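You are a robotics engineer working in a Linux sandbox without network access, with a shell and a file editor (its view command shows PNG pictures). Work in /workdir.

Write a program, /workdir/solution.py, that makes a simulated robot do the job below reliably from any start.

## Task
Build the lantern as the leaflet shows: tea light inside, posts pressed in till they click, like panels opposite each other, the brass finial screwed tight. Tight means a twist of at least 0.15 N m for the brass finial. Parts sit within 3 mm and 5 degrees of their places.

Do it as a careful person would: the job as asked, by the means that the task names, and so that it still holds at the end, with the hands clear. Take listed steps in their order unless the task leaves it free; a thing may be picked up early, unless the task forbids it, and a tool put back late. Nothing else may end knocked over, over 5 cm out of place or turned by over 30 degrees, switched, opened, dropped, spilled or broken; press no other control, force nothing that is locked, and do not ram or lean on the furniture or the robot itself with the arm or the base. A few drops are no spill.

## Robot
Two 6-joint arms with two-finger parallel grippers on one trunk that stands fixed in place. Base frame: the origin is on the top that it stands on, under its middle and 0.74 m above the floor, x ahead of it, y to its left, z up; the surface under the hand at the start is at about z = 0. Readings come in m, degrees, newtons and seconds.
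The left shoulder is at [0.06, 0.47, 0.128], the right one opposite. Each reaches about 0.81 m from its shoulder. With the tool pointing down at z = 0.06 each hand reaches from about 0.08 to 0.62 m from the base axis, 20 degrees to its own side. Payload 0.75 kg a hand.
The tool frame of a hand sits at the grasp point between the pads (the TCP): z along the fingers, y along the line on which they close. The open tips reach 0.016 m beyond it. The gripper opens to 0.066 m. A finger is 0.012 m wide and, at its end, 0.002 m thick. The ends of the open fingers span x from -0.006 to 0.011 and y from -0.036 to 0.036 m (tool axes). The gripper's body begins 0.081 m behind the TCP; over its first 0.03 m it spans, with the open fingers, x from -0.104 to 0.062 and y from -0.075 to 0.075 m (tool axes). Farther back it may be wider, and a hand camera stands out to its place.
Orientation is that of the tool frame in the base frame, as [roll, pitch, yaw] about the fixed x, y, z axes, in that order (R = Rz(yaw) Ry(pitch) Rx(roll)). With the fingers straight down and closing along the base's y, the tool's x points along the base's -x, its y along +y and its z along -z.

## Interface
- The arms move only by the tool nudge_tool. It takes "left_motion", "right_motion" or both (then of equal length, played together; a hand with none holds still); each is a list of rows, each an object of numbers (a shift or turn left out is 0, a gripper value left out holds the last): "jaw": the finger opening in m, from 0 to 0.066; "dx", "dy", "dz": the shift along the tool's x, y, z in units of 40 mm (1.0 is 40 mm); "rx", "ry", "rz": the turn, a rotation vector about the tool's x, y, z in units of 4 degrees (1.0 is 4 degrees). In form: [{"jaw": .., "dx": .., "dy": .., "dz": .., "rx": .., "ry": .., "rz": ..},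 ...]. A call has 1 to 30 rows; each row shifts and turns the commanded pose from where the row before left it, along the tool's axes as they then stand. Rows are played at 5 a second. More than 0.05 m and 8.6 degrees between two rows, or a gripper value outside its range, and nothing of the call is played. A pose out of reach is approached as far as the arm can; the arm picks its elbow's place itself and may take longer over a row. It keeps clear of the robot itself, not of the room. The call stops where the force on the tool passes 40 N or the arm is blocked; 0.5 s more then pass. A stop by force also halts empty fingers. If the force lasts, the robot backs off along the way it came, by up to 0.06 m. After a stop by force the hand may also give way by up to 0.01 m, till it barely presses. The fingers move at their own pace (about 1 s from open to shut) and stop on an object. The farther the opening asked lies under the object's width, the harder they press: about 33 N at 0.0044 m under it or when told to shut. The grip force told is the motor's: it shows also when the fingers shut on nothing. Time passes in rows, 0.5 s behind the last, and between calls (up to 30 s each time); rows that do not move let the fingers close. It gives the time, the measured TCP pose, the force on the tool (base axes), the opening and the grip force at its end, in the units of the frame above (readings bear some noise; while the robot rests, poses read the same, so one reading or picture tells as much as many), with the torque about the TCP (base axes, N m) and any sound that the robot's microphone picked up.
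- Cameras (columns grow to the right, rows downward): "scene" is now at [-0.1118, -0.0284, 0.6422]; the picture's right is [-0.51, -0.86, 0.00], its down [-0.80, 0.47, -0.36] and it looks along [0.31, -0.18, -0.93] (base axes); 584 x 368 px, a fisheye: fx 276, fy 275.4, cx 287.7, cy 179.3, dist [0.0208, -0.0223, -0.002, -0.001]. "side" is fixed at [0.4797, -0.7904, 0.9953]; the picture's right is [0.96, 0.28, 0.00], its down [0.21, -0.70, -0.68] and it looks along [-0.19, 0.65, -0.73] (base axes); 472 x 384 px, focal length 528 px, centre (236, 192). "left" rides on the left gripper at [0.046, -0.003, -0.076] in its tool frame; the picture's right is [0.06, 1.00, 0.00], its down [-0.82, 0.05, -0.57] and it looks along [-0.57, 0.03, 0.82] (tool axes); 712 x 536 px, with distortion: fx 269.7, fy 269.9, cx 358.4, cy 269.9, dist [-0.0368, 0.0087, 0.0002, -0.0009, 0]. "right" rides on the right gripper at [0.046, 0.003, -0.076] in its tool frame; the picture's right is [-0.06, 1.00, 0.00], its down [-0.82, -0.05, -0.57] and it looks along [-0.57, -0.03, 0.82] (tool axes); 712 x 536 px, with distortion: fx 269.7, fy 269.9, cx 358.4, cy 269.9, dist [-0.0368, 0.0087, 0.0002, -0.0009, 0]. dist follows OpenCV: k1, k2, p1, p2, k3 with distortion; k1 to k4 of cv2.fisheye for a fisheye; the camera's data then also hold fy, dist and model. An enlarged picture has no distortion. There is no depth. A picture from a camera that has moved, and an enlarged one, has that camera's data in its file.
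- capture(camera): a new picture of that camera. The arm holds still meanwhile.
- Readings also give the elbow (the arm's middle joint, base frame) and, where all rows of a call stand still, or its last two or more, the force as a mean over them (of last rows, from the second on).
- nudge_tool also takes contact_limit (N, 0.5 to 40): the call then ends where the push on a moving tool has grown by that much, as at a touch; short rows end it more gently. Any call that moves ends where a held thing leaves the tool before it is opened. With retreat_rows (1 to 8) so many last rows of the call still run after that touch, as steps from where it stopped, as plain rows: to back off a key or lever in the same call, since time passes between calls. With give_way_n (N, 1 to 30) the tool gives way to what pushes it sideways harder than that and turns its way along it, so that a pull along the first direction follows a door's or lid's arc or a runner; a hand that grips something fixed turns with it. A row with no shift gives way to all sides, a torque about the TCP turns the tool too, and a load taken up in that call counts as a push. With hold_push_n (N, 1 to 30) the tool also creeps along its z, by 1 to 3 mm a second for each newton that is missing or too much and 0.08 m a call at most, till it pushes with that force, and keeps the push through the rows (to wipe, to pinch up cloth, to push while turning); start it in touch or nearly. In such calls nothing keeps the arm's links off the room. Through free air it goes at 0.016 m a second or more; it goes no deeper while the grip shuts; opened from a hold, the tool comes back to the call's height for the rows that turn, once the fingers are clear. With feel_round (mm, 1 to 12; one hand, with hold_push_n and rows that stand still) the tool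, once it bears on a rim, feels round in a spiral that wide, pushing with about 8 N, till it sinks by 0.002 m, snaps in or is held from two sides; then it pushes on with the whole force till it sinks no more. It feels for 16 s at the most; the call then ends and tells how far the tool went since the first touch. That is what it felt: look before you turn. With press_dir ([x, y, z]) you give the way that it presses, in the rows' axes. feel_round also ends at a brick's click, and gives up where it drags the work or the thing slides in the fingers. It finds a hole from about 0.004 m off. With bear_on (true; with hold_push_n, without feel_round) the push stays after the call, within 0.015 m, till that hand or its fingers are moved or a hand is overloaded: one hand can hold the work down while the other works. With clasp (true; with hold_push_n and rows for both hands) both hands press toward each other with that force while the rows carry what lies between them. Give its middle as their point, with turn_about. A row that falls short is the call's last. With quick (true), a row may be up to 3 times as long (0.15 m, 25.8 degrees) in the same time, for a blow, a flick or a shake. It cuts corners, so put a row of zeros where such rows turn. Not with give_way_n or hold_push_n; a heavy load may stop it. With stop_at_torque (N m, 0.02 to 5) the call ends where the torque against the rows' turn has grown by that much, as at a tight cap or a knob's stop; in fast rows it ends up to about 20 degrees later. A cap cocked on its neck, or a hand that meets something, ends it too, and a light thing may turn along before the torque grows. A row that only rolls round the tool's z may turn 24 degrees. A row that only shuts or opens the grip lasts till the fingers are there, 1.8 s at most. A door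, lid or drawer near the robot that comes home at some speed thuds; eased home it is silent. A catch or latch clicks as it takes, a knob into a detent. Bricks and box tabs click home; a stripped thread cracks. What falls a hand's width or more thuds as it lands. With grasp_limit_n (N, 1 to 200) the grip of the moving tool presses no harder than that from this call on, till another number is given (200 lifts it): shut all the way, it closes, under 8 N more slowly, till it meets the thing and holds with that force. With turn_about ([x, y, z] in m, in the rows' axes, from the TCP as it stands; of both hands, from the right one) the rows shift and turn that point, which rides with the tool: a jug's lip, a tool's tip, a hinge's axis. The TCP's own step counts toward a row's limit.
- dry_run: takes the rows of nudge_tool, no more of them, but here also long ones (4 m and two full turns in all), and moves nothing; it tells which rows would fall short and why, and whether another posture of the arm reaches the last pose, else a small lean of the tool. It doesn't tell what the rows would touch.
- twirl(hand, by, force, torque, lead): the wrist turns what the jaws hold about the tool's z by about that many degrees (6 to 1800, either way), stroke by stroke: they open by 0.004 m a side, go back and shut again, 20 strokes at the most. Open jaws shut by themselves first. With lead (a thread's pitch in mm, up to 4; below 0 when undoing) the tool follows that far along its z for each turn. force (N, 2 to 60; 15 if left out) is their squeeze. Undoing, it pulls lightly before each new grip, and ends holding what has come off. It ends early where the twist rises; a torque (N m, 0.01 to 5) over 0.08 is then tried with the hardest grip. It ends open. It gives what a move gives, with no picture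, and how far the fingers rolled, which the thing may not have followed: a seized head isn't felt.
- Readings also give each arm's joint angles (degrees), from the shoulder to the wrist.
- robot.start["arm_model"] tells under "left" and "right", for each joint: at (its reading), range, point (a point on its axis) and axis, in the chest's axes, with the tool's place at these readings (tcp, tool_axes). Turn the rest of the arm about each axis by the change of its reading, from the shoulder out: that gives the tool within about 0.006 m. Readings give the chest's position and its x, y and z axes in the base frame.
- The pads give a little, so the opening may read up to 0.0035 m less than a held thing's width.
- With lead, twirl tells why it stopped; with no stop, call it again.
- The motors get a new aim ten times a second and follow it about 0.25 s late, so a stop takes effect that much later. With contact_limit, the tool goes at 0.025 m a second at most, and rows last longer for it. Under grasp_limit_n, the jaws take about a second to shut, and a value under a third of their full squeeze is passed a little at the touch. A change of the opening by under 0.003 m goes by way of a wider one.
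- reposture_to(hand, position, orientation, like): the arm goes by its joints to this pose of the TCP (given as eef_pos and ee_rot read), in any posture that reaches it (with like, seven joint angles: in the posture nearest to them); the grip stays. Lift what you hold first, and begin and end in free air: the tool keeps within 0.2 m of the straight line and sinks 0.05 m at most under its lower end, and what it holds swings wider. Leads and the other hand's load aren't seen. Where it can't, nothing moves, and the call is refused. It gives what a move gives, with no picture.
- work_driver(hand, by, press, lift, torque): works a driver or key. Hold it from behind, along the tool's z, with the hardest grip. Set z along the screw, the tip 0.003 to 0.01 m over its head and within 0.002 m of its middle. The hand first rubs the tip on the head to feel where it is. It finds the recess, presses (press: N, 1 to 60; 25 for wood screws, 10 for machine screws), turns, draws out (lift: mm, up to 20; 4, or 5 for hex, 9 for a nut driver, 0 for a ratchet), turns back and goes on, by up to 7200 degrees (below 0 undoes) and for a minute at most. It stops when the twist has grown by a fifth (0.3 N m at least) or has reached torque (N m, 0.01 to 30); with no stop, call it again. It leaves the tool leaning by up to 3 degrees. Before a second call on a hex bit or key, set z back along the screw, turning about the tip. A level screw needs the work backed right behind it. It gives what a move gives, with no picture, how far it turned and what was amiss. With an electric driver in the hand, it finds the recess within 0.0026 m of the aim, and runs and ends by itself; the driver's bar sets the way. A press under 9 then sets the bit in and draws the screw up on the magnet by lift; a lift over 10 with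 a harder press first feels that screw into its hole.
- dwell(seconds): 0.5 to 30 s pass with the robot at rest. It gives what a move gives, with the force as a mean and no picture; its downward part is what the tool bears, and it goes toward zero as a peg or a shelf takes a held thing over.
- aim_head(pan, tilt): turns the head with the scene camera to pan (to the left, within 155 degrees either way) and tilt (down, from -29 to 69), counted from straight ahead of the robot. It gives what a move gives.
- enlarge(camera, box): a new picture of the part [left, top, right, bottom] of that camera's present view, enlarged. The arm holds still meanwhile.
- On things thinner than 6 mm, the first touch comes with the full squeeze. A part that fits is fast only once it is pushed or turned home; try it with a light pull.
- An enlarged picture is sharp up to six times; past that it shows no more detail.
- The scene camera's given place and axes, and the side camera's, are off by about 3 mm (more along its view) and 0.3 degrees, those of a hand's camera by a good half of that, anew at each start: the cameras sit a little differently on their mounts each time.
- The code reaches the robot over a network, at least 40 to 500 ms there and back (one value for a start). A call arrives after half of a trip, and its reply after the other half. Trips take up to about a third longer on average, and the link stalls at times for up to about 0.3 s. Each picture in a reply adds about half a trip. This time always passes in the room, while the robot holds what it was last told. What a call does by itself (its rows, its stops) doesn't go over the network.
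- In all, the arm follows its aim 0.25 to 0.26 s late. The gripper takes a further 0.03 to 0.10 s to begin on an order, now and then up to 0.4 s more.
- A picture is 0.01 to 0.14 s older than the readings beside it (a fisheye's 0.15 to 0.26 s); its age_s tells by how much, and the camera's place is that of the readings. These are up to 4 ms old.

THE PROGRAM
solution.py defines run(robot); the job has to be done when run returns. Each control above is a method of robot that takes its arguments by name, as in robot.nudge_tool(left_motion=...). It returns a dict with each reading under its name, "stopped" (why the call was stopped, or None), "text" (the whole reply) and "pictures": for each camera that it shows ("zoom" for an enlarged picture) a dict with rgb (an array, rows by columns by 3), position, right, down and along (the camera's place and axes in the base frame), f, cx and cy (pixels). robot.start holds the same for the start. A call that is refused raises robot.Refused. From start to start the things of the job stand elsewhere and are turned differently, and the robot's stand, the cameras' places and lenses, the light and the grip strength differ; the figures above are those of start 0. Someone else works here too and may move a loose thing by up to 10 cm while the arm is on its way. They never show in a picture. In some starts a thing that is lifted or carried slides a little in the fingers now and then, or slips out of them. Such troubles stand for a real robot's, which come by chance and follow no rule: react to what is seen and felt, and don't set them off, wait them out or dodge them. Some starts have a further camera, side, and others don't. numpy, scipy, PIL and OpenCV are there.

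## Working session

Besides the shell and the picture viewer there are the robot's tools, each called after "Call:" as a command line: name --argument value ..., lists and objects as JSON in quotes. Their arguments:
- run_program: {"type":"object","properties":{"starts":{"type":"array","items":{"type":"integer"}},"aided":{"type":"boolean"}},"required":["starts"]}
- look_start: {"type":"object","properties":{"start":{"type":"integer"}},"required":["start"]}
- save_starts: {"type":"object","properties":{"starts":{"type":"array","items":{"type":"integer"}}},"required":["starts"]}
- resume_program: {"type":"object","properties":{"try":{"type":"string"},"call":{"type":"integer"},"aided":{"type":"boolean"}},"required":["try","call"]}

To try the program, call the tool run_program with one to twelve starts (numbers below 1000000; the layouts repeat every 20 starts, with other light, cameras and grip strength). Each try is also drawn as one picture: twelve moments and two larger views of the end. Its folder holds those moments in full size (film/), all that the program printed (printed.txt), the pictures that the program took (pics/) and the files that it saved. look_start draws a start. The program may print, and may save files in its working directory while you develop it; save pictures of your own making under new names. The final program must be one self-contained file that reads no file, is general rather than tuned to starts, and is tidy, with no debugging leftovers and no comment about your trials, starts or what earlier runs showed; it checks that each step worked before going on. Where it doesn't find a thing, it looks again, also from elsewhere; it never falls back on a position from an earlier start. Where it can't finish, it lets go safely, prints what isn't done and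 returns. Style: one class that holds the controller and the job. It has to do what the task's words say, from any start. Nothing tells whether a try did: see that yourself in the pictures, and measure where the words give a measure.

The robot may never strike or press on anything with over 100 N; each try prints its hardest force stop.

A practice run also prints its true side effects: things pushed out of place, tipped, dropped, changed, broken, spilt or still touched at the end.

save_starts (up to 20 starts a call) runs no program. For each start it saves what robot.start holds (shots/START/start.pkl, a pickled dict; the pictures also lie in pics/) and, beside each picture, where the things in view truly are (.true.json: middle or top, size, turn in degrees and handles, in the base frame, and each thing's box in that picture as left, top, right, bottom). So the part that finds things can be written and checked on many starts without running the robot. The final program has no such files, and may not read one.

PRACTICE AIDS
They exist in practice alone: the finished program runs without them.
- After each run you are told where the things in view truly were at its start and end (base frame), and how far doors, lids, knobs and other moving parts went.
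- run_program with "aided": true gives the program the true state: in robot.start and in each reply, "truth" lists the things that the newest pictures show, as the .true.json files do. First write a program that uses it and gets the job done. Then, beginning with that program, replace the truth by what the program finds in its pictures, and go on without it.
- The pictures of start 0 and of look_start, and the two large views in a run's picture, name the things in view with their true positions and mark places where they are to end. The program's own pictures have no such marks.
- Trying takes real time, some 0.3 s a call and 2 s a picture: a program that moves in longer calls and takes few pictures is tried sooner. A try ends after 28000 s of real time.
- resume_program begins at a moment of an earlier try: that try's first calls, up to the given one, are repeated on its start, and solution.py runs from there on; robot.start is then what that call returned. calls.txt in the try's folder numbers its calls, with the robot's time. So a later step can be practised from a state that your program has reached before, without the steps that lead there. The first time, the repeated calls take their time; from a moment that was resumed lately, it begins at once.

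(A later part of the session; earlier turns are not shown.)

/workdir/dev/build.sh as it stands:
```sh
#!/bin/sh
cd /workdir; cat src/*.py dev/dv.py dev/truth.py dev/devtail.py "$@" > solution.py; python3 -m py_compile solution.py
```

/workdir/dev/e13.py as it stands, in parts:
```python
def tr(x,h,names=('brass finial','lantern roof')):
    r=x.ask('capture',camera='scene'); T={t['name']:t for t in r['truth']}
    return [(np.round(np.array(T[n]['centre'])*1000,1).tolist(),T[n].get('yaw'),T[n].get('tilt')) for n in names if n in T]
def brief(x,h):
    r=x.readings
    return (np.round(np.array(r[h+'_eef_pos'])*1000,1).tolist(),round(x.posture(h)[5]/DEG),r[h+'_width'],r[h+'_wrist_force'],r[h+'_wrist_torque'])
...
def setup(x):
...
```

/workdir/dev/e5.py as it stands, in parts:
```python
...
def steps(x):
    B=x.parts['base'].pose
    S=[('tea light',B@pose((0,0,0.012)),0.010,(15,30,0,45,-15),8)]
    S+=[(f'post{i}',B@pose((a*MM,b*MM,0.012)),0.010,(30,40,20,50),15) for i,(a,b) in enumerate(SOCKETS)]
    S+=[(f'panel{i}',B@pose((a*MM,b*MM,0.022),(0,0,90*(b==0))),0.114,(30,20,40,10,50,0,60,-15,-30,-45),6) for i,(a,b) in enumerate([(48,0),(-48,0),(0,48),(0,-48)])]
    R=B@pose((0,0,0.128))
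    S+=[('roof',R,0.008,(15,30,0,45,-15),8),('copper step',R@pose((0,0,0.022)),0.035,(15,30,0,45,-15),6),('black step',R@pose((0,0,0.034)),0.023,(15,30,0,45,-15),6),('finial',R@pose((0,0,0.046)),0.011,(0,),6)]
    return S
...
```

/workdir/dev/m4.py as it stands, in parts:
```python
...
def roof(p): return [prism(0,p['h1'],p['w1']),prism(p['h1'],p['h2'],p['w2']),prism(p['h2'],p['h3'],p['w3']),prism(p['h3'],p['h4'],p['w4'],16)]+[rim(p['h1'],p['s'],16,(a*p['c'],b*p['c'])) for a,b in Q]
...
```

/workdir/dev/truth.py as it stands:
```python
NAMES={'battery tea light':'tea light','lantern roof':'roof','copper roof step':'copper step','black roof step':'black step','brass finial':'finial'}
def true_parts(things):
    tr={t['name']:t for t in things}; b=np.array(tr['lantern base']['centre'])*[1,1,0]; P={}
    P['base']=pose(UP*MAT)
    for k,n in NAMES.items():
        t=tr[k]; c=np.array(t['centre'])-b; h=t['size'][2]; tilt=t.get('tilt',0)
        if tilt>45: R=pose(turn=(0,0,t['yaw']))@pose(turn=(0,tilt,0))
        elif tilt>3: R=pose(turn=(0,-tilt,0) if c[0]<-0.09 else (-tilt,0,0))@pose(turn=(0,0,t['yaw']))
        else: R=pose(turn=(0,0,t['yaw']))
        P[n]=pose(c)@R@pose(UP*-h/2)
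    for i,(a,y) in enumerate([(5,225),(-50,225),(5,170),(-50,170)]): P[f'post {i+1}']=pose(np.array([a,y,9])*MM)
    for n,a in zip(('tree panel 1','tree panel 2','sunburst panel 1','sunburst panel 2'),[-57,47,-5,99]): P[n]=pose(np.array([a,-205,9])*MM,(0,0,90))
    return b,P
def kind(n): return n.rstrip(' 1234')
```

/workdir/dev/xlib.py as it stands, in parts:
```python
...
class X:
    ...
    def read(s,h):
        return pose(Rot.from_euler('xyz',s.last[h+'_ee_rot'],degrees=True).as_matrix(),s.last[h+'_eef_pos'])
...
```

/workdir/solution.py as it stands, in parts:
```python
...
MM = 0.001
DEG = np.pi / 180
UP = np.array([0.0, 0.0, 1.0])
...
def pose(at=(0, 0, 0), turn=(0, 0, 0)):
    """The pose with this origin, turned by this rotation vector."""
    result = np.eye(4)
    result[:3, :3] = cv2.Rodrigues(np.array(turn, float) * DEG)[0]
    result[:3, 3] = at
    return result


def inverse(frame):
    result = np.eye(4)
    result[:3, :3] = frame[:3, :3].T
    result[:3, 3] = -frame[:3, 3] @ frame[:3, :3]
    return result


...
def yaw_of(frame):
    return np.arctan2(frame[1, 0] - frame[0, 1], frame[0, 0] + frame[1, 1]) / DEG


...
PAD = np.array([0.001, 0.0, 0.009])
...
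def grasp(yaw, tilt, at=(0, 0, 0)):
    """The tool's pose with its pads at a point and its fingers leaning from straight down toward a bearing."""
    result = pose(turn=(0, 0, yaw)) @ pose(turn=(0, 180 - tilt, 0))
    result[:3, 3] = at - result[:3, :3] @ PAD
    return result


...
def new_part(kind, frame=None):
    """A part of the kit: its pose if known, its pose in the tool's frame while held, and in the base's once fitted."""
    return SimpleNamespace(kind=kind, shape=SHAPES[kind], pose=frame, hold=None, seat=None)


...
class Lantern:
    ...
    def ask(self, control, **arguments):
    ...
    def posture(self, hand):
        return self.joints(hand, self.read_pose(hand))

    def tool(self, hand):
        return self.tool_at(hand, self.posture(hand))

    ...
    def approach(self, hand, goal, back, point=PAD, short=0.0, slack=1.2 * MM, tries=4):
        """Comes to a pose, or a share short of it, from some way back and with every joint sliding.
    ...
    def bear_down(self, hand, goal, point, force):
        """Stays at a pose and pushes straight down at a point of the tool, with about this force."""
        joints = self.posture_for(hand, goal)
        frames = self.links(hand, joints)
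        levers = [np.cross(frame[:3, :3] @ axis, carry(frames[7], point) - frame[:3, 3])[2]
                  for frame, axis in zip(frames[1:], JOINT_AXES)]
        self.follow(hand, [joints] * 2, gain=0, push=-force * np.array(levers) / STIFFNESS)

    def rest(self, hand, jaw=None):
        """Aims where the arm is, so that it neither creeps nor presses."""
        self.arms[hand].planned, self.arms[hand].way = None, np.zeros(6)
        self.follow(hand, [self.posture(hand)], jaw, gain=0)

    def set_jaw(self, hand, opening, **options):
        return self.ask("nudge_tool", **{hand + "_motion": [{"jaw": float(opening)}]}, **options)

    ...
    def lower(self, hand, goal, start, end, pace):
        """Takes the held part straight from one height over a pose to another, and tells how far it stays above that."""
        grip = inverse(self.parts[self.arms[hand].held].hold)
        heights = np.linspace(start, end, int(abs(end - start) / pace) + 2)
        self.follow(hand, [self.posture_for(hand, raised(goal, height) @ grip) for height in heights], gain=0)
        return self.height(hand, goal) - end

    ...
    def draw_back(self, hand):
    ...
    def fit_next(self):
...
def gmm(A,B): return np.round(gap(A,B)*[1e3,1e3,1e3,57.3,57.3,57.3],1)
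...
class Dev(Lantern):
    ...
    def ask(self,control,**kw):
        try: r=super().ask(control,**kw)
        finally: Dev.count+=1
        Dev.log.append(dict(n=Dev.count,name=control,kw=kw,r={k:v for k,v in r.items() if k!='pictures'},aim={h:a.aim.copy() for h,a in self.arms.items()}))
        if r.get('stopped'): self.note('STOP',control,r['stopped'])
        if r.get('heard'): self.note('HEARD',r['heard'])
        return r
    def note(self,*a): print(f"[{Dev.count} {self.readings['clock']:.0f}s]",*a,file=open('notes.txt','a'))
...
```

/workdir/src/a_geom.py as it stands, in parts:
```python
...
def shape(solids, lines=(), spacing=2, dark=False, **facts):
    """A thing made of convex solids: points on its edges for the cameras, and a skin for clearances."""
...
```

Call:
run_program --starts '[2,17]' --aided true

```text
start 2: the program ran to its end; ended at 328 s after 102 calls; force stops 0; side effects: ln roof is still touched; ln step0 is still touched; picture: runs/022_start2/film.png
truly, at the start (base frame, m): battery tea light middle [0.483, -0.066, 0.029], turned 140.0 degrees; copper tree panel middle [0.258, -0.1, 0.061], turned -90.0 degrees; gold sunburst panel middle [0.31, -0.1, 0.061], turned -90.0 degrees; copper tree panel middle [0.362, -0.1, 0.061], turned -90.0 degrees; gold sunburst panel middle [0.414, -0.1, 0.061], turned -90.0 degrees; lantern roof middle [0.437, 0.327, 0.038], turned -87.0 degrees; copper roof step middle [0.444, 0.099, 0.015], turned 147.0 degrees; black roof step middle [0.491, 0.183, 0.015], turned 131.0 degrees; grooved post middle [0.265, 0.275, 0.071], turned -90.0 degrees; grooved post middle [0.32, 0.275, 0.071], turned -90.0 degrees; grooved post middle [0.265, 0.33, 0.071], turned -90.0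 degrees; grooved post middle [0.32, 0.33, 0.071], turned -90.0 degrees; brass finial middle [0.424, 0.159, 0.027], turned 32.0 degrees; lantern project board middle [0.365, 0.105, 0.015], turned -90.0 degrees; lantern base middle [0.315, 0.105, 0.02], turned -90.0 degrees; blue t-shirt middle [0.459, -0.31, 0.038]
truly, at the end (base frame, m): battery tea light middle [0.483, -0.066, 0.029], turned 140.0 degrees; copper tree panel middle [0.258, -0.1, 0.061], turned -90.0 degrees; gold sunburst panel middle [0.31, -0.1, 0.061], turned -90.0 degrees; copper tree panel middle [0.362, -0.1, 0.061], turned -90.0 degrees; gold sunburst panel middle [0.414, -0.1, 0.061], turned -90.0 degrees; lantern roof middle [0.434, 0.328, 0.038], turned -99.0 degrees; copper roof step middle [0.434, 0.328, 0.037], turned 160.0 degrees; black roof step middle [0.434, 0.328, 0.049], turned 163.0 degrees; grooved post middle [0.265, 0.275, 0.071], turned -90.0 degrees; grooved post middle [0.32, 0.275, 0.071], turned -90.0 degrees; grooved post middle [0.265, 0.33, 0.071], turned -90.0 degrees; grooved post middle [0.32, 0.33, 0.071], turned -90.0 degrees; brass finial middle [0.434, 0.328, 0.078], turned -114.0 degrees; white shirt tray middle [0.455, 0.525, 0.025], turned -90.0 degrees; red t-shirt middle [0.45, 0.529, 0.039]; lantern base middle [0.315, 0.105, 0.02], turned -90.0 degrees
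real 591

start 17: the program ran to its end; ended at 358 s after 121 calls; force stops 0; side effects: ln step0 is still touched; ln step1 is still touched; picture: runs/022_start17/film.png
truly, at the start (base frame, m): battery tea light middle [0.168, 0.154, 0.029], turned 153.0 degrees; copper tree panel middle [0.208, -0.2, 0.061], turned -90.0 degrees; gold sunburst panel middle [0.26, -0.2, 0.061], turned -90.0 degrees; copper tree panel middle [0.312, -0.2, 0.061], turned -90.0 degrees; gold sunburst panel middle [0.364, -0.2, 0.061], turned -90.0 degrees; lantern roof middle [0.387, 0.227, 0.038], turned -87.0 degrees; copper roof step middle [0.272, 0.115, 0.015], turned -153.0 degrees; black roof step middle [0.365, -0.002, 0.015], turned 165.0 degrees; grooved post middle [0.215, 0.175, 0.071], turned -90.0 degrees; grooved post middle [0.27, 0.175, 0.071], turned -90.0 degrees; grooved post middle [0.215, 0.23, 0.071], turned -90.0 degrees; grooved post middle [0.27, 0.23, 0.071], turned -90.0 degrees; brass finial middle [0.356, 0.1, 0.027], turned 0.0 degrees; lantern project board middle [0.315, 0.005, 0.015], turned -90.0 degrees; lantern base middle [0.265, 0.005, 0.02], turned -90.0 degrees; lantern leaflet middle [0.575, 0.005, 0.133], turned -90.0 degrees
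truly, at the end (base frame, m): battery tea light middle [0.168, 0.154, 0.029], turned 153.0 degrees; copper tree panel middle [0.207, -0.2, 0.061], turned -90.0 degrees; gold sunburst panel middle [0.259, -0.2, 0.061], turned -90.0 degrees; copper tree panel middle [0.311, -0.2, 0.061], turned -90.0 degrees; gold sunburst panel middle [0.363, -0.2, 0.061], turned -90.0 degrees; lantern roof middle [0.374, 0.23, 0.038], turned -115.0 degrees; copper roof step middle [0.374, 0.231, 0.037], turned 155.0 degrees; black roof step middle [0.374, 0.23, 0.049], turned 143.0 degrees; grooved post middle [0.215, 0.175, 0.071], turned -90.0 degrees; grooved post middle [0.27, 0.175, 0.071], turned -90.0 degrees; grooved post middle [0.215, 0.23, 0.071], turned -90.0 degrees; grooved post middle [0.27, 0.23, 0.071], turned -90.0 degrees; brass finial middle [0.374, 0.23, 0.078], turned -139.0 degrees; red t-shirt middle [0.4, 0.429, 0.039]; white shirt tray middle [0.405, 0.425, 0.025], turned -90.0 degrees; lantern base middle [0.265, 0.005, 0.02], turned -90.0 degrees
real 661
```

```bash
cd /workdir; for s in 2 17; do sed -n '/TRY finial/,$p' runs/022_start$s/notes.txt | sed 's/  */ /g; s/\[ /[/g; s/fingers rolled/rolled/' | cut -c1-330; done
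```

```text
[72 159s] TRY finial 0.011 [-1. -1.3 13. -0.2 -0.3 -0.4] [-0.1 0. 7.1 0.3 0.1 -0. ] [0.5, -0.4, 2.3] IN
[72 159s] checkpoint 0
[73 159s] placed [-0.1 0. 7.1 0.4 -0.2 120. ] ([439.5, 328.1, 79.9], 19, 0.0217, [0.5, -0.4, 2.3], [0.03, 0.13, -0.09]) [([437.0, 327.0, 80.0], 26.0, 1), ([437.0, 327.0, 38.0], -87.0, 0)]
[75 165s] lowered [-0.5 0.5 5. -0.1 0.1 -0.1] ([436.8, 329.8, 77.6], 141, 0.0217, [-1.6, 0.3, 13.9], [0.36, 0.35, 0.12]) [([437.0, 328.0, 79.0], -94.0, 0), ([437.0, 328.0, 38.0], -89.0, 0)]
[78 175s] turn -150 ([437.9, 331.4, 77.8], -150, 0.0213, [-6.2, 2.9, 11.8], [0.14, -0.14, -0.19]) [([438.0, 328.0, 79.0], -163.0, 1), ([437.0, 328.0, 38.0], -89.0, 0)]
[80 178s] turn -100 ([438.9, 331.5, 77.5], -100, 0.0213, [-2.4, 1.5, 10.9], [0.19, 0.33, 0.14]) [([437.0, 327.0, 79.0], 147.0, 0), ([438.0, 327.0, 38.0], -89.0, 0)]
[82 180s] turn -50 ([439.8, 330.8, 77.1], -50, 0.0213, [0.0, 0.2, 9.0], [0.16, 0.35, 0.16]) [([437.0, 327.0, 79.0], 97.0, 0), ([438.0, 327.0, 38.0], -89.0, 0)]
[84 183s] turn 0 ([439.8, 329.5, 76.9], -1, 0.0216, [4.8, -2.4, 11.3], [0.11, 0.24, 0.2]) [([437.0, 327.0, 79.0], 47.0, 0), ([437.0, 327.0, 38.0], -89.0, 0)]
[86 186s] turn 50 ([439.2, 328.8, 76.7], 50, 0.0214, [0.7, -0.3, 10.4], [-0.02, -0.03, 0.14]) [([438.0, 327.0, 78.0], -3.0, 0), ([438.0, 327.0, 38.0], -89.0, 0)]
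[88 189s] turn 100 ([437.9, 328.9, 76.4], 100, 0.0214, [-5.7, 1.5, 6.6], [-0.03, 0.12, 0.2]) [([438.0, 327.0, 78.0], -53.0, 0), ([438.0, 327.0, 38.0], -89.0, 0)]
[90 192s] turn 150 ([437.4, 329.7, 76.1], 150, 0.0214, [-0.9, -0.5, 10.6], [0.15, 0.05, 0.16]) [([438.0, 327.0, 78.0], -103.0, 0), ([438.0, 327.0, 38.0], -89.0, 0)]
[92 193s] rest ([437.4, 329.7, 76.1], 150, 0.0214, [-6.3, 1.9, -1.4], [0.02, -0.18, 0.04]) [([438.0, 327.0, 78.0], -103.0, 0), ([438.0, 327.0, 38.0], -89.0, 0)]
[93 264s] STOP twirl the grip shut on nothing
[94 264s] 180 ([438.2, 331.2, 58.9], 175, 0.0355, [-0.2, -0.2, 4.6], [0.05, -0.06, 0.17]) ['rolled: 2.0\nstrokes: 2\nstopped: the grip shut on nothing'] [([437.0, 326.0, 78.0], -105.0, 0), ([437.0, 326.0, 37.0], -90.0, 0)]
[95 319s] STOP twirl the grip shut on nothing
[96 319s] 360 ([438.7, 325.2, 47.4], 175, 0.0486, [1.4, -1.7, 4.8], [-0.02, 0.04, 0.13]) ['rolled: 1.0\nstrokes: 1\nstopped: the grip shut on nothing'] [([434.0, 328.0, 78.0], -114.0, 0), ([434.0, 328.0, 38.0], -99.0, 0)]
[97 322s] STOP twirl the jaws are shut, and hold nothing
[98 322s] 720 ([438.9, 325.1, 47.4], 175, 0.0482, [-2.2, 0.4, 3.2], [-0.13, -0.21, 0.17]) ['rolled: 0.0\nstrokes: 0\nstopped: the jaws are shut, and hold nothing'] [([434.0, 328.0, 78.0], -114.0, 0), ([434.0, 328.0, 38.0], -99.0, 0)]
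[99 325s] STOP twirl the jaws are shut, and hold nothing
[100 325s] 1800 ([438.9, 325.1, 47.4], 175, 0.0482, [-1.9, 0.1, 2.9], [-0.13, -0.24, 0.18]) ['rolled: 0.0\nstrokes: 0\nstopped: the jaws are shut, and hold nothing'] [([434.0, 328.0, 78.0], -114.0, 0), ([434.0, 328.0, 38.0], -99.0, 0)]
[101 328s] STOP twirl the jaws are shut, and hold nothing
[102 328s] 1800 ([438.9, 325.1, 47.4], 175, 0.0481, [-1.4, -1.2, 3.9], [-0.09, -0.23, 0.23]) ['rolled: 0.0\nstrokes: 0\nstopped: the jaws are shut, and hold nothing'] [([434.0, 328.0, 78.0], -114.0, 0), ([434.0, 328.0, 38.0], -99.0, 0)]
[91 172s] TRY finial 0.011 [-0.3 0.2 12.3 0. 0.1 0.1] [-0.5 -0.4 9.2 -0.1 0.1 -0. ] [0.3, -0.9, 3.7] blocked
[91 172s] checkpoint 0
[92 172s] placed [-0.5 -0.4 9.2 0.1 0.1 120. ] ([382.1, 225.5, 80.7], -23, 0.0228, [0.3, -0.9, 3.7], [0.04, 0.15, 0.1]) [([383.0, 228.0, 81.0], 30.0, 1), ([383.0, 229.0, 38.0], -87.0, 0)]
[94 176s] lowered [1.1 0.9 6.1 -0.6 -0.3 -0. ] ([383.1, 227.9, 77.6], 98, 0.0228, [1.3, -1.9, 13.2], [0.3, 0.31, 0.01]) [([383.0, 230.0, 79.0], -90.0, 0), ([383.0, 230.0, 38.0], -122.0, 0)]
[97 185s] turn -150 ([383.4, 226.4, 77.4], -150, 0.0227, [-5.0, 2.3, 5.7], [-0.11, -0.02, -0.1]) [([383.0, 230.0, 79.0], 157.0, 1), ([383.0, 230.0, 38.0], -122.0, 0)]
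[99 187s] turn -100 ([382.9, 226.6, 77.1], -100, 0.0227, [0.5, -0.4, 10.9], [0.22, 0.24, 0.08]) [([383.0, 230.0, 79.0], 107.0, 0), ([383.0, 230.0, 38.0], -122.0, 0)]
[101 189s] turn -50 ([382.2, 227.0, 76.8], -50, 0.023, [-2.5, 0.2, 8.6], [0.12, 0.15, 0.19]) [([383.0, 230.0, 79.0], 57.0, 0), ([383.0, 230.0, 38.0], -122.0, 0)]
[103 191s] turn 0 ([382.3, 227.5, 76.6], 0, 0.023, [-2.1, 1.4, 8.1], [0.09, 0.13, 0.15]) [([383.0, 230.0, 79.0], 6.0, 0), ([383.0, 230.0, 38.0], -122.0, 0)]
[105 193s] turn 50 ([382.9, 227.8, 76.1], 50, 0.0232, [-2.9, 0.5, 8.1], [0.08, 0.21, 0.11]) [([383.0, 230.0, 78.0], -44.0, 0), ([383.0, 230.0, 38.0], -122.0, 0)]
[107 196s] turn 100 ([383.3, 227.6, 75.8], 100, 0.0232, [-0.9, -0.4, 6.4], [0.21, 0.23, 0.1]) [([383.0, 230.0, 78.0], -94.0, 0), ([383.0, 230.0, 38.0], -122.0, 0)]
[109 198s] turn 150 ([383.6, 227.2, 75.9], 150, 0.0232, [-0.3, -0.9, 6.3], [0.26, 0.13, 0.14]) [([383.0, 230.0, 78.0], -145.0, 0), ([383.0, 230.0, 38.0], -122.0, 0)]
[111 199s] rest ([383.6, 227.3, 75.9], 150, 0.0232, [0.6, -1.9, -0.8], [0.19, -0.12, 0.12]) [([383.0, 230.0, 78.0], -145.0, 0), ([383.0, 230.0, 38.0], -122.0, 0)]
[112 231s] STOP twirl the arm has no room for the strokes
[113 231s] 180 ([382.2, 226.6, 75.1], 168, 0.0232, [0.8, -0.2, -0.4], [0.13, 0.02, 0.05]) ['rolled: 3.0\nstrokes: 3\nstopped: the arm has no room for the strokes'] [([383.0, 229.0, 78.0], -144.0, 0), ([383.0, 229.0, 38.0], -121.0, 0)]
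[115 308s] 360 ([382.1, 225.8, 62.2], 175, 0.066, [-0.5, 1.8, 0.9], [-0.09, -0.03, -0.02]) ['rolled: 2.0\nstrokes: 3'] [([378.0, 232.0, 78.0], -137.0, 0), ([378.0, 232.0, 38.0], -113.0, 0)]
[116 346s] STOP twirl the force on the tool changed by as much as was asked; the commanded pose is now the measured one
[117 346s] 720 ([376.9, 215.7, 57.8], 175, 0.0642, [-0.6, 0.5, -0.4], [-0.04, -0.17, 0.05]) ['stopped: the force on the tool changed by as much as was asked; the commanded pose is now the measured one\nrolled: 0.0\nstrokes: 0'] [([377.0, 231.0, 78.0], -137.0, 0), ([377.0, 231.0, 38.0], -113.0, 0)]
[118 356s] STOP twirl the jaws are shut, and hold nothing
[119 356s] 1800 ([378.9, 218.9, 58.8], 175, 0.0328, [-0.3, 1.7, -0.1], [-0.18, -0.05, 0.0]) ['rolled: 0.0\nstrokes: 0\nstopped: the jaws are shut, and hold nothing'] [([374.0, 230.0, 78.0], -139.0, 0), ([374.0, 230.0, 38.0], -115.0, 0)]
[120 358s] STOP twirl the jaws are shut, and hold nothing
[121 358s] 1800 ([378.8, 218.7, 58.8], 175, 0.0325, [0.0, 1.9, 0.7], [-0.25, -0.06, 0.03]) ['rolled: 0.0\nstrokes: 0\nstopped: the jaws are shut, and hold nothing'] [([374.0, 230.0, 78.0], -139.0, 0), ([374.0, 230.0, 38.0], -115.0, 0)]
```

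```bash
cd /workdir; for s in 1 3 12; do echo == $s; grep -E "HEARD|PLAN" runs/018_start$s/notes.txt | sed 's/  */ /g; s/\[ /[/g' | awk '{ if ($3=="PLAN") printf "\n%s %s %s:", $1,$4,$5; else {printf " %s ", $1; for(i=4;i<=NF;i++) printf "%s",$i} }'; echo; done; sed -n '/PLAN tree panel 1/,/PLAN sunburst/p' runs/018_start12/notes.txt | sed 's/  */ /g; s/\[ /[/g' | cut -c1-170
```

```text
== 1

[19 tea light:
[41 post 4: [56 snap
[59 post 2: [95 snap
[98 post 1: [120 snap
[123 post 3: [138 snap
[141 tree panel: [157 pop [162 pop
[166 tree panel: [180 pop [182 pop
[187 sunburst panel:
[210 sunburst panel:
[230 roof left: [242 snap,snap [243 pop,snap [244 snap [248 pop [249 pop [253 pop [254 snap [257 pop
[262 copper step:
[282 black step:
[304 finial left:
== 3

[19 tea light:
[65 post 4: [101 snap
[104 post 3: [123 snap
[126 post 2: [171 snap
[174 post 1: [189 snap
[192 tree panel: [209 pop [211 pop
[215 tree panel: [236 pop,pop
[240 sunburst panel:
[261 sunburst panel:
[282 roof left: [298 snap
[305 copper step:
[347 black step:
[375 finial right:
== 12

[19 tea light:
[40 post 1: [56 snap
[59 post 2: [81 snap
[84 post 4: [100 snap
[103 post 3: [120 snap
[123 tree panel: [137 pop [138 pop
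[144 tree panel: [159 pop [161 pop
[165 sunburst panel:
[189 sunburst panel:
[210 roof left: [225 snap [226 pop
[230 copper step: [242 snap,snap
[253 black step:
[275 finial left: [292 pop,pop
[123 240s] PLAN tree panel 1 left [-57. -202.9 96.8 180. 20. 90. ] 1.3
[125 246s] fit tree panel 1 [-56.1 -204.9 9. -1.7 -0. 89.5] d [0.9 0.1 -0. -0. -1.7 -0.5] 0.42 114
[127 250s] near [1. -2.1 1.9] [-0.3 -0.1 0.3]
[128 252s] near [0.3 -1.9 1.8] [-0.2 -0.2 0. ]
[129 253s] near [0.6 0.4 0.9] [0.1 0. 0.1]
[130 254s] gripped [1.1 -1.5 1.4 -0.4 -0.4 0.1] 0.0019
[134 263s] fit tree panel 1 [-1.8 50.1 156.5 0.9 -0.8 179.4] d [-1.8 0.3 1.4 0. 0.8 -0.1] 0.42 273
[134 263s] fit base [-0.2 0.8 9.2 -0. -0. -0.1] d [-0.1 -0.1 0. 0. -0. -0.1] 0.34 1898
[135 266s] near [-0.9 -0.1 -0.8] [-0.2 0.2 -0.1]
[136 268s] near [0. 0.4 -0.6] [-0. 0.1 -0. ]
[137 269s] HEARD pop
[137 269s] TRY tree panel 1 0.114 [-0.8 0.1 115.6 -0.1 0.2 -0.1] [0.5 0.6 108.9 -0. 0.2 -0.1] [0.4, -2.8, 3.8] IN
[138 271s] HEARD pop
[138 271s] near [0.5 0.6 -0.2] [-0. 0.1 -0.1]
[139 273s] TRY tree panel 1 0.106 [-0.3 0.3 108. -0.1 0.2 -0.2] [-0.5 -0. 102.3 -0. 0.2 -0.2] [0.7, -1.9, 5.2] IN
[140 279s] down [-0.8 -1.2 1.2 -0.3 0.2 -0.2] [-0.9, -2.4, 10.8] 
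[141 280s] pressed 4 [-0.6 -1.3 1.2 -0.4 0.1 -0.2] [0.2, -2.6, 7.7] 
[144 284s] checkpoint 7
[144 284s] PLAN tree panel 2 right [47. -205.6 84.1 -180. 10. -90. ] 0.6
[147 294s] fit tree panel 2 [48.8 -204.9 9. -2. 0.4 90. ] d [1.8 0.1 0. -0.4 -2. -0. ] 0.36 141
[149 298s] near [0.3 1.3 -0.1] [0. 0. -0.]
[150 299s] gripped [0.4 1.3 -0.6 0.1 -0.1 0. ] 0.0023
[154 307s] fit tree panel 2 [-3.9 -49.4 152.6 -0.7 1.4 -0.3] d [-2.3 -0.2 0.8 0.1 1.3 -0.3] 0.4 218
[154 307s] fit base [-0.1 0.7 9.3 -0. -0. -0.2] d [0.1 -0.1 0. 0. -0. -0.1] 0.28 2074
[155 311s] near [-0.6 3.8 -1.8] [0.2 -0.3 -0.1]
[156 312s] near [-0.1 0.1 -1.9] [-0.2 -0.1 -0. ]
[157 314s] near [0.2 -0.2 0.5] [-0.1 -0.1 -0.1]
[158 316s] TRY tree panel 2 0.114 [1.1 -0.4 116.4 -0.1 -0.2 -0.2] [-1.4 2. 109.9 0.3 0.3 0. ] [3.4, 16.2, 3.4] IN
[159 317s] HEARD pop
[159 317s] near [0.2 0.6 0.3] [0. 0.1 0.1]
[160 319s] TRY tree panel 2 0.106 [1.1 0.3 108.2 0. 0. 0. ] [0. -0.3 101.5 -0.1 0. -0. ] [5.1, 19.7, 5.5] IN
[161 325s] HEARD pop
[161 325s] down [-0.6 1.2 4.9 0.5 -0.1 -0.1] [0.7, 1.9, 3.8] pop
[162 326s] pressed 4 [-1.5 1.4 3.3 0.5 0.1 -0.1] [-0.5, -3.2, 1.5] 
[165 330s] checkpoint 6
[165 330s] PLAN sunburst panel 1 right [-5. -207.1 96.8 -180. 20. -90. ] 1.1
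```

```bash
cd /workdir; cat > dev/e14.py <<'EOF'
exec(open('/workdir/dev/e13.py').read().split('def main')[0])
def roll(x,h,angle,pace,**o):
    a=x.arms[h]; n=int(np.ceil(abs(angle)/pace))
    r=x.ask('nudge_tool',**{h+'_motion':[{'rz':angle/n/4}]*n},**o)
    if not r['stopped']:
        a.aim=a.aim@pose(turn=(0,0,angle)); a.planned=a.planned+np.eye(6)[5]*angle*DEG
    return r
def main(x):
    setup(x)
    x.steps=x.steps[-4:]; roof=x.parts['roof']; roof.seat=x.steps.pop(0)[1]
    x.parts['old']=new_part('base',x.parts['base'].pose); x.parts['base'].pose=roof.pose@inverse(roof.seat)
    while x.steps: h=x.fit_next()
    part=x.parts['finial']; a=x.arms[h]; seat=part.pose
    now=x.tool(h)@part.hold; goal=seat@pose(turn=(0,0,yaw_of(inverse(seat)@now)))
    x.lower(h,goal,0.007,0.002,0.002); x.note('lowered',gmm(goal,x.tool(h)@part.hold),brief(x,h),tr(x,h))
    done=False
    for stroke in range(7):
        x.bear_down(h,x.tool(h),PAD,12)
        x.note('pushed',gmm(seat,x.tool(h))[:3],brief(x,h))
        while a.planned[5]<149*DEG:
            r=roll(x,h,min(150-a.planned[5]/DEG,75 if stroke<3 else 30),3,stop_at_torque=0.3)
            x.note('turn',gmm(seat,x.tool(h))[:3],brief(x,h)[1:],tr(x,h) if stroke>2 or r['stopped'] else '')
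            if r['stopped']: done=True; break
        if done: break
        x.rest(h); x.set_jaw(h,0.035)
        roll(x,h,-150-a.planned[5]/DEG,23)
        T=x.tool(h); g=seat@grasp(0,0)@pose(turn=(0,0,yaw_of(inverse(seat@grasp(0,0))@T))); g[:3,3]=seat[:3,3]+UP*0.022
        x.note('back',gmm(g,T),tr(x,h))
        x.approach(h,g,UP*0.004,np.zeros(3),slack=1.0*MM)
        x.set_jaw(h,0); x.note('grip',gmm(g,x.tool(h)),brief(x,h))
    for k in range(2):
        x.rest(h); x.note('rest',brief(x,h),tr(x,h))
        x.bear_down(h,x.tool(h),PAD,12)
        for j in range(6):
            if a.planned is None or a.planned[5]>165*DEG: break
            r=roll(x,h,1.0,1); x.note('more',np.round((a.planned-x.posture(h))/DEG,2)[5],round(x.posture(h)[5]/DEG,1),brief(x,h)[2:],tr(x,h))
    x.rest(h); x.set_jaw(h,0.04); x.draw_back(h); x.note('end',tr(x,h))
EOF
sh dev/build.sh dev/e14.py; sed -i "s#^exec(open('/workdir/dev/e13.py').*##" solution.py; python3 - <<'EOF'
s=open('/workdir/solution.py').read()+open('/workdir/dev/e13.py').read().split('def main')[0]
open('/workdir/solution.py','w').write(s)
EOF
python3 -m py_compile solution.py
```

```text
(no output)
```

Call:
run_program --starts '[2,17]' --aided true

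```text
start 2: the program ran to its end; ended at 475 s after 251 calls; force stops 0; side effects: none; picture: runs/023_start2/film.png
truly, at the start (base frame, m): battery tea light middle [0.483, -0.066, 0.029], turned 140.0 degrees; copper tree panel middle [0.258, -0.1, 0.061], turned -90.0 degrees; gold sunburst panel middle [0.31, -0.1, 0.061], turned -90.0 degrees; copper tree panel middle [0.362, -0.1, 0.061], turned -90.0 degrees; gold sunburst panel middle [0.414, -0.1, 0.061], turned -90.0 degrees; lantern roof middle [0.437, 0.327, 0.038], turned -87.0 degrees; copper roof step middle [0.444, 0.099, 0.015], turned 147.0 degrees; black roof step middle [0.491, 0.183, 0.015], turned 131.0 degrees; grooved post middle [0.265, 0.275, 0.071], turned -90.0 degrees; grooved post middle [0.32, 0.275, 0.071], turned -90.0 degrees; grooved post middle [0.265, 0.33, 0.071], turned -90.0 degrees; grooved post middle [0.32, 0.33, 0.071], turned -90.0 degrees; brass finial middle [0.424, 0.159, 0.027], turned 32.0 degrees; lantern project board middle [0.365, 0.105, 0.015], turned -90.0 degrees; lantern base middle [0.315, 0.105, 0.02], turned -90.0 degrees; blue t-shirt middle [0.459, -0.31, 0.038]
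truly, at the end (base frame, m): battery tea light middle [0.483, -0.066, 0.029], turned 140.0 degrees; copper tree panel middle [0.256, -0.1, 0.061], turned -90.0 degrees; gold sunburst panel middle [0.308, -0.1, 0.061], turned -90.0 degrees; copper tree panel middle [0.36, -0.1, 0.061], turned -90.0 degrees; gold sunburst panel middle [0.412, -0.1, 0.061], turned -90.0 degrees; lantern roof middle [0.435, 0.328, 0.038], turned -87.0 degrees; copper roof step middle [0.435, 0.329, 0.037], turned -178.0 degrees; black roof step middle [0.435, 0.329, 0.049], turned -177.0 degrees; grooved post middle [0.265, 0.275, 0.071], turned -90.0 degrees; grooved post middle [0.32, 0.275, 0.071], turned -90.0 degrees; grooved post middle [0.265, 0.33, 0.071], turned -90.0 degrees; grooved post middle [0.32, 0.33, 0.071], turned -90.0 degrees; brass finial middle [0.435, 0.328, 0.073], turned -141.0 degrees; red t-shirt middle [0.45, 0.529, 0.039]; white shirt tray middle [0.455, 0.525, 0.025], turned -90.0 degrees; lantern base middle [0.315, 0.105, 0.02], turned -90.0 degrees
real 677

start 17: the program ran to its end; ended at 412 s after 255 calls; force stops 0; side effects: none; picture: runs/023_start17/film.png
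truly, at the start (base frame, m): battery tea light middle [0.168, 0.154, 0.029], turned 153.0 degrees; copper tree panel middle [0.208, -0.2, 0.061], turned -90.0 degrees; gold sunburst panel middle [0.26, -0.2, 0.061], turned -90.0 degrees; copper tree panel middle [0.312, -0.2, 0.061], turned -90.0 degrees; gold sunburst panel middle [0.364, -0.2, 0.061], turned -90.0 degrees; lantern roof middle [0.387, 0.227, 0.038], turned -87.0 degrees; copper roof step middle [0.272, 0.115, 0.015], turned -153.0 degrees; black roof step middle [0.365, -0.002, 0.015], turned 165.0 degrees; grooved post middle [0.215, 0.175, 0.071], turned -90.0 degrees; grooved post middle [0.27, 0.175, 0.071], turned -90.0 degrees; grooved post middle [0.215, 0.23, 0.071], turned -90.0 degrees; grooved post middle [0.27, 0.23, 0.071], turned -90.0 degrees; brass finial middle [0.356, 0.1, 0.027], turned 0.0 degrees; lantern project board middle [0.315, 0.005, 0.015], turned -90.0 degrees; lantern base middle [0.265, 0.005, 0.02], turned -90.0 degrees; lantern leaflet middle [0.575, 0.005, 0.133], turned -90.0 degrees
truly, at the end (base frame, m): battery tea light middle [0.168, 0.154, 0.029], turned 153.0 degrees; copper tree panel middle [0.206, -0.2, 0.061], turned -90.0 degrees; gold sunburst panel middle [0.258, -0.2, 0.061], turned -90.0 degrees; copper tree panel middle [0.31, -0.2, 0.061], turned -90.0 degrees; gold sunburst panel middle [0.362, -0.2, 0.061], turned -90.0 degrees; lantern roof middle [0.385, 0.229, 0.038], turned -87.0 degrees; copper roof step middle [0.385, 0.229, 0.037], turned -179.0 degrees; black roof step middle [0.385, 0.229, 0.049], turned -170.0 degrees; grooved post middle [0.215, 0.175, 0.071], turned -90.0 degrees; grooved post middle [0.27, 0.175, 0.071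], turned -90.0 degrees; grooved post middle [0.215, 0.23, 0.071], turned -90.0 degrees; grooved post middle [0.27, 0.23, 0.071], turned -90.0 degrees; brass finial middle [0.385, 0.229, 0.073], turned -130.0 degrees; red t-shirt middle [0.4, 0.429, 0.039]; white shirt tray middle [0.405, 0.425, 0.025], turned -90.0 degrees; blue t-shirt middle [0.409, -0.41, 0.038]
real 595
```

```bash
cd /workdir; f() { sed -n '/lowered/,$p' runs/023_start$1/notes.txt | grep -v near | sed 's/  */ /g; s/\[ /[/g; s/, /,/g; s/\.0,/,/g; s/ [0-9]*s\]/]/'; }; f 2 | awk '/turn/{n++; if (n%3) next} {print}' | head -42| cut -c1-150; echo ...; f 2 | tail -22 | cut -c1-150
```

```text
[74] lowered [0.7 -0.1 5.9 -0.3 -0.2 0. ] ([440.2,328.4,79.0],21,0.0216,[1.2,-0.8,6.6],[0.17,0.19,0.05]) [([438,327,79.0],24,0),([438,327,38.0],-87,0)
[75] pushed [1.3 -0.7 24.6] ([440.3,328.4,79.1],21,0.0216,[-5.6,1.8,5.8],[-0.01,-0.36,-0.06])
[81] back [-0.7 -0.2 2.4 -0.4 -0. 0. ] [([437,327,79.0],-104,0),([437,327,38.0],-87,0)]
[85] grip [-0.5 0.5 -0.5 0. 0. -0.1] ([438.2,329.6,76.1],-150,0.0228,[0,-0.9,3.9],[0.12,0.01,0.13])
[86] pushed [-0.5 0.5 20.1] ([438.2,329.6,74.7],-149,0.0226,[3.7,-2.7,15.2],[0.03,0.05,0.13])
[87] turn [-0.7 0.1 18.3] (-75,0.0213,[4.5,-1.8,13.1],[-0.13,0,0.26]) 
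[90] turn [-0.7 1.1 17.3] (149,0.0213,[3.2,-1.8,11.3],[-0.06,0.1,0.18]) 
[94] back [-0.3 0.8 -4.7 -0.2 0.2 0. ] [([436,327,78.0],-58,0),([436,327,38.0],-87,0)]
[97] grip [-0.4 -0.2 0.2 -0. 0.1 -0. ] ([438.3,328.9,76.8],-150,0.0229,[0.7,-2,3.0],[0.11,0.05,0.12])
[98] pushed [0.3 -0.7 20.1] ([439,328.4,74.7],-150,0.0219,[3.6,-2.3,11.4],[-0.06,-0.13,0.05])
[101] turn [-1.1 2.8 19.1] (75,0.0214,[2.9,-0.3,11.0],[0.02,0.03,0.21]) 
[106] back [0.7 0.4 -3.4 -0.3 -0. 0. ] [([436,327,77.0],-12,0),([436,327,38.0],-87,0)]
[108] grip [0.6 0. -0.2 -0.4 0. 0.2] ([439.3,329.1,76.4],-149,0.0227,[1.7,-1,3.6],[0.12,0.03,0.1])
[109] pushed [1.5 -0.6 20.7] ([440.1,328.4,75.2],-149,0.0218,[2.4,-2.2,12.4],[0.06,-0.1,0.17])
[113] turn [-1.1 -1.6 19.6] (-90,0.0213,[-1.8,-1.3,14.2],[-0.12,-0.09,0.19]) [([437,328,77.0],-84,0),([437,328,38.0],-87,0)]
[119] turn [-3. 2.2 19.1] (0,0.0213,[-4.8,1.6,15.5],[-0.01,0.17,0.21]) [([437,328,76.0],-175,0),([437,328,38.0],-87,0)]
[125] turn [0.7 3.9 17.7] (90,0.0218,[3,-0.9,12.8],[0.06,0.04,0.14]) [([437,328,76.0],93,0),([437,328,38.0],-87,0)]
[133] back [2.3 1.7 -4.5 -0.5 0.2 0. ] [([437,328,76.0],34,0),([437,328,38.0],-87,0)]
[135] grip [-0.4 0.3 0.2 0. -0.1 -0. ] ([438.3,329.4,76.8],-150,0.0231,[0.1,-1,3.1],[0.09,-0.02,0.02])
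[136] pushed [-0.5 0.3 22.1] ([438.2,329.4,76.7],-150,0.0231,[6.7,-2.6,11.7],[0.06,0.09,0.11])
[138] turn [-0.7 0.2 22. ] (-121,0.0231,[-1.6,0,11.0],[-0.24,-0.11,0.18]) [([437,327,76.0],5,0),([437,327,38.0],-87,0)]
[144] turn [-1.5 0.5 21.7] (-31,0.0231,[-0.8,0.2,10.1],[-0.21,-0.08,0.24]) [([436,327,76.0],-85,0),([436,327,38.0],-87,0)]
[150] turn [-1.3 1.5 21.4] (60,0.0229,[4.2,-2.7,11.4],[0.05,0.09,0.17]) [([436,327,75.0],-176,0),([436,327,38.0],-87,0)]
[156] turn [-0.8 1.1 21. ] (149,0.0229,[-0.4,0.7,10.1],[-0.25,-0.14,0.2]) [([436,328,75.0],95,0),([436,328,38.0],-87,0)]
[160] back [-0.7 0.9 -1.2 -0.1 -0.5 0. ] [([436,328,75.0],95,0),([436,328,38.0],-87,0)]
[162] grip [-0.7 0.1 -0.9 0. 0.2 0.1] ([438,329.2,75.7],-149,0.0218,[-2.7,-0.1,1.7],[0.05,-0.06,0.08])
[163] pushed [-0.8 0.4 20.9] ([437.9,329.5,75.5],-149,0.0214,[-0.2,-0.5,18.0],[0.04,0.06,0.03])
[169] turn [-2.7 0.8 19.2] (-60,0.0213,[3,-1.9,17.1],[-0.13,0.17,0.23]) [([436,328,75.0],16,0),([436,328,38.0],-87,0)]
[175] turn [-2.3 2.9 18.8] (30,0.0213,[-4.2,2.1,15.1],[-0.06,-0.05,0.21]) [([436,328,75.0],-74,0),([436,328,38.0],-87,0)]
[181] turn [-0.3 2.8 18.1] (120,0.0213,[1.5,-0.3,13.5],[0.11,-0.04,0.15]) [([436,328,74.0],-164,0),([436,328,38.0],-87,0)]
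[187] back [0.6 1.4 -3.9 -0.4 0.4 0. ] [([435,328,74.0],167,0),([435,328,38.0],-87,0)]
[190] grip [-0.2 -0.1 0.5 -0. 0. -0. ] ([438.5,329,77.1],-150,0.0227,[-2.7,-0.3,2.8],[0.03,-0.11,-0.02])
[191] pushed [-0.3 -0. 22.4] ([438.4,329.1,77.0],-150,0.0227,[0.8,-1.2,14.9],[0.14,-0.01,0.09])
[195] turn [-2.5 -0.7 21.4] (-90,0.0223,[0.5,-1,15.1],[-0.16,-0.07,0.21]) [([436,328,74.0],106,0),([436,328,38.0],-87,0)]
[201] turn [-3.9 2.4 21.3] (0,0.0226,[-6.3,1.4,15.5],[0.03,0.04,0.17]) [([436,328,74.0],16,0),([436,328,38.0],-87,0)]
[207] turn [-0.7 4.1 20.5] (90,0.0226,[4,0,14.4],[-0.05,0.18,0.21]) [([436,328,74.0],-74,0),([436,328,38.0],-87,0)]
[215] back [0.7 1.3 -1.7 -0.5 0.2 0. ] [([436,328,73.0],-135,0),([436,328,38.0],-87,0)]
[217] grip [-0.4 -0.1 -0.8 -0.1 0.1 -0.1] ([438.3,329,75.8],-150,0.0224,[-3.7,0.2,1.8],[0.12,-0.07,0.08])
[219] rest ([438.3,329,75.7],-150,0.0224,[0.1,-0.3,-2.1],[0.03,-0.25,0.07]) [([436,328,73.0],-134,0),([436,328,38.0],-87,0)]
[222] more 0.55 -149.2 (0.0224,[-1.7,-0.5,12.1],[0.1,-0.22,0.11]) [([436,328,73.0],-134,0),([436,328,38.0],-87,0)]
[224] more 0.23 -147.8 (0.0224,[-1.2,0,11.3],[0.12,-0.24,0.14]) [([436,328,73.0],-136,0),([436,328,38.0],-87,0)]
[226] more 0.27 -146.9 (0.0224,[0.5,-0.7,13.0],[0.15,-0.13,0.15]) [([436,328,73.0],-137,0),([436,328,38.0],-87,0)]
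...
[203] turn [-3.1 3.6 21. ] (30,0.0226,[-7.6,4.1,14.0],[-0.05,-0.17,0.2]) [([436,328,74.0],-14,0),([436,328,38.0],-87,0)]
[205] turn [-2.3 4.4 20.7] (60,0.0226,[-3.3,0.6,12.0],[-0.06,-0.07,0.19]) [([436,328,74.0],-44,0),([436,328,38.0],-87,0)]
[207] turn [-0.7 4.1 20.5] (90,0.0226,[4,0,14.4],[-0.05,0.18,0.21]) [([436,328,74.0],-74,0),([436,328,38.0],-87,0)]
[209] turn [0.3 3.5 20.4] (120,0.0226,[2.3,0.7,10.5],[0.11,0.09,0.17]) [([436,328,74.0],-105,0),([436,328,38.0],-87,0)]
[211] turn [1.2 2.7 20.2] (150,0.0226,[7.9,-3.9,10.7],[0.13,0.13,0.14]) [([436,328,73.0],-135,0),([436,328,38.0],-87,0)]
[215] back [0.7 1.3 -1.7 -0.5 0.2 0. ] [([436,328,73.0],-135,0),([436,328,38.0],-87,0)]
[217] grip [-0.4 -0.1 -0.8 -0.1 0.1 -0.1] ([438.3,329,75.8],-150,0.0224,[-3.7,0.2,1.8],[0.12,-0.07,0.08])
[219] rest ([438.3,329,75.7],-150,0.0224,[0.1,-0.3,-2.1],[0.03,-0.25,0.07]) [([436,328,73.0],-134,0),([436,328,38.0],-87,0)]
[222] more 0.55 -149.2 (0.0224,[-1.7,-0.5,12.1],[0.1,-0.22,0.11]) [([436,328,73.0],-134,0),([436,328,38.0],-87,0)]
[224] more 0.23 -147.8 (0.0224,[-1.2,0,11.3],[0.12,-0.24,0.14]) [([436,328,73.0],-136,0),([436,328,38.0],-87,0)]
[226] more 0.27 -146.9 (0.0224,[0.5,-0.7,13.0],[0.15,-0.13,0.15]) [([436,328,73.0],-137,0),([436,328,38.0],-87,0)]
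[228] more 0.33 -145.9 (0.0224,[0.4,-1.2,13.1],[0.15,-0.19,0.12]) [([436,328,73.0],-137,0),([436,328,38.0],-87,0)]
[230] more 0.33 -144.9 (0.0224,[1.4,-1.2,13.0],[0.11,-0.22,0.11]) [([436,328,73.0],-138,0),([436,328,38.0],-87,0)]
[232] more 0.29 -143.9 (0.0224,[-0.7,-1.5,12.2],[0.14,-0.24,0.13]) [([436,328,73.0],-139,0),([436,328,38.0],-87,0)]
[234] rest ([438.3,328.5,75.3],-144,0.0224,[0.9,-0.4,-1.8],[0.06,-0.31,0.05]) [([436,328,73.0],-139,0),([436,328,38.0],-87,0)]
[237] more 0.14 -143.1 (0.0224,[-5.9,1.8,11.7],[0.1,-0.3,0.14]) [([436,328,73.0],-140,0),([436,328,38.0],-87,0)]
[239] more 0.46 -142.4 (0.0224,[2.5,-0.4,14.5],[0.11,0.05,0.18]) [([436,328,73.0],-141,0),([436,328,38.0],-87,0)]
[241] more 0.44 -141.4 (0.0224,[-5,1.1,11.0],[-0.02,-0.22,0.09]) [([436,328,73.0],-140,0),([436,328,38.0],-87,0)]
[243] more 0.26 -140.2 (0.0223,[-2.9,0.7,12.3],[0.05,0.11,0.1]) [([436,328,73.0],-140,0),([436,328,38.0],-87,0)]
[245] more 0.44 -139.4 (0.0219,[-1.9,1.6,12.1],[0.06,0.04,0.16]) [([436,328,73.0],-141,0),([436,328,38.0],-87,0)]
[247] more 0.6 -138.5 (0.0219,[1.8,-1.3,12.7],[0.06,0.08,0.17]) [([436,328,73.0],-141,0),([436,328,38.0],-87,0)]
[251] end [([435,328,73.0],-141,0),([435,328,38.0],-87,0)]
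```

```bash
cd /workdir; ls runs/018_start12/pics | head -20; python3 - <<'EOF'
import cv2,json,glob
f=sorted(glob.glob('/workdir/runs/018_start12/pics/*.png'))[:6]
for p in f: print(p,cv2.imread(p).shape)
print(open(f[1].replace('.png','.json')).read()[:600])
a=cv2.imread(f[0]); b=cv2.imread(f[1])
import numpy as np
H=b.shape[0]; a=cv2.resize(a,None,fx=H/a.shape[0]*0.8,fy=H/a.shape[0]*0.8); a=np.pad(a,((0,H-a.shape[0]),(0,0),(0,0)))
cv2.imwrite('/workdir/out/v.png',np.hstack([a,b]))
EOF
```

```text
000_left.json
000_left.png
000_right.json
000_right.png
000_scene.json
000_scene.png
000_side.json
000_side.png
005_scene.json
005_scene.png
006_zoom.json
006_zoom.png
008_zoom.json
008_zoom.png
011_zoom.json
011_zoom.png
014_zoom.json
014_zoom.png
018_zoom.json
018_zoom.png
/workdir/runs/018_start12/pics/000_left.png (536, 712, 3)
/workdir/runs/018_start12/pics/000_right.png (536, 712, 3)
/workdir/runs/018_start12/pics/000_scene.png (368, 584, 3)
/workdir/runs/018_start12/pics/000_side.png (384, 472, 3)
/workdir/runs/018_start12/pics/005_scene.png (368, 584, 3)
/workdir/runs/018_start12/pics/006_zoom.png (584, 584, 3)
{"position": [0.2982, -0.0726, 0.319], "right": [0.0481, 0.9987, -0.0205], "down": [0.8245, -0.0281, 0.5651], "along": [0.5637, -0.0441, -0.8247], "f": 269.7, "cx": 358.4, "cy": 269.9, "fy": 269.9, "dist": [-0.0368, 0.0087, 0.0002, -0.0009, 0], "model": "radial", "age_s": 0.04}
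```

View /workdir/out/v.png

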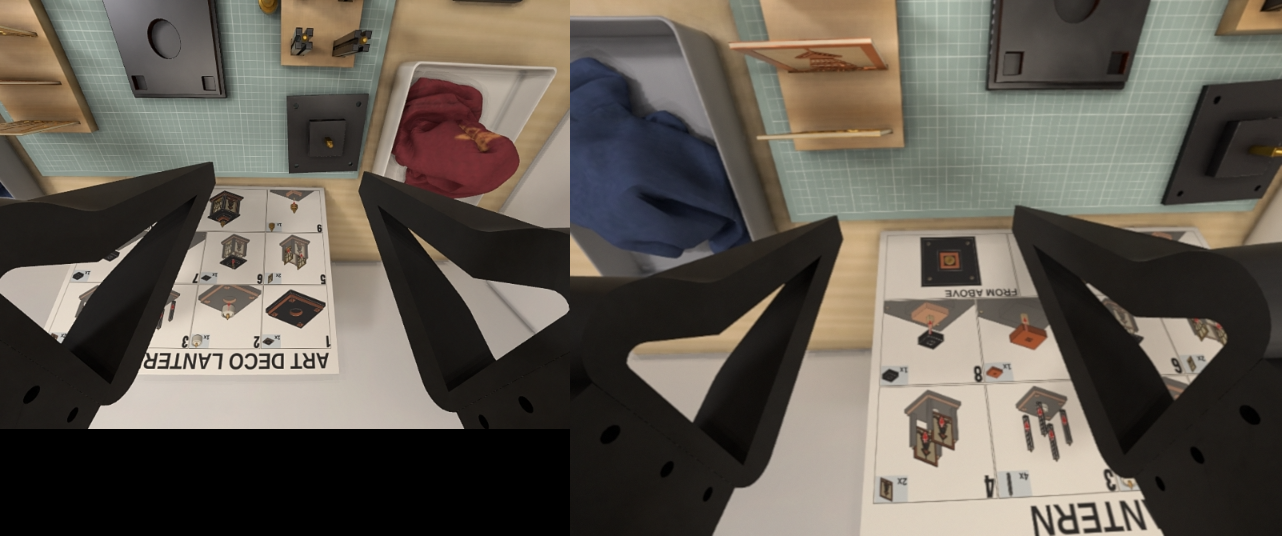

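```bash
cd /workdir; python3 - <<'EOF'
import cv2,numpy as np
a=cv2.imread('/workdir/runs/018_start12/pics/005_scene.png'); b=cv2.imread('/workdir/runs/018_start12/pics/006_zoom.png')
a=np.pad(a,((0,584-368),(0,0),(0,0)))
cv2.imwrite('/workdir/out/v.png',np.hstack([a,b]))
EOF
cat runs/018_start12/pics/006_zoom.json
```

```text
{"position": [-0.0957, -0.0, 0.6493], "right": [-0.0005, -1.0, 0.0], "down": [-0.8831, 0.0004, -0.4693], "along": [0.4693, -0.0002, -0.8831], "f": 474.9, "cx": 291.0, "cy": 292.5, "age_s": 0.183}
```

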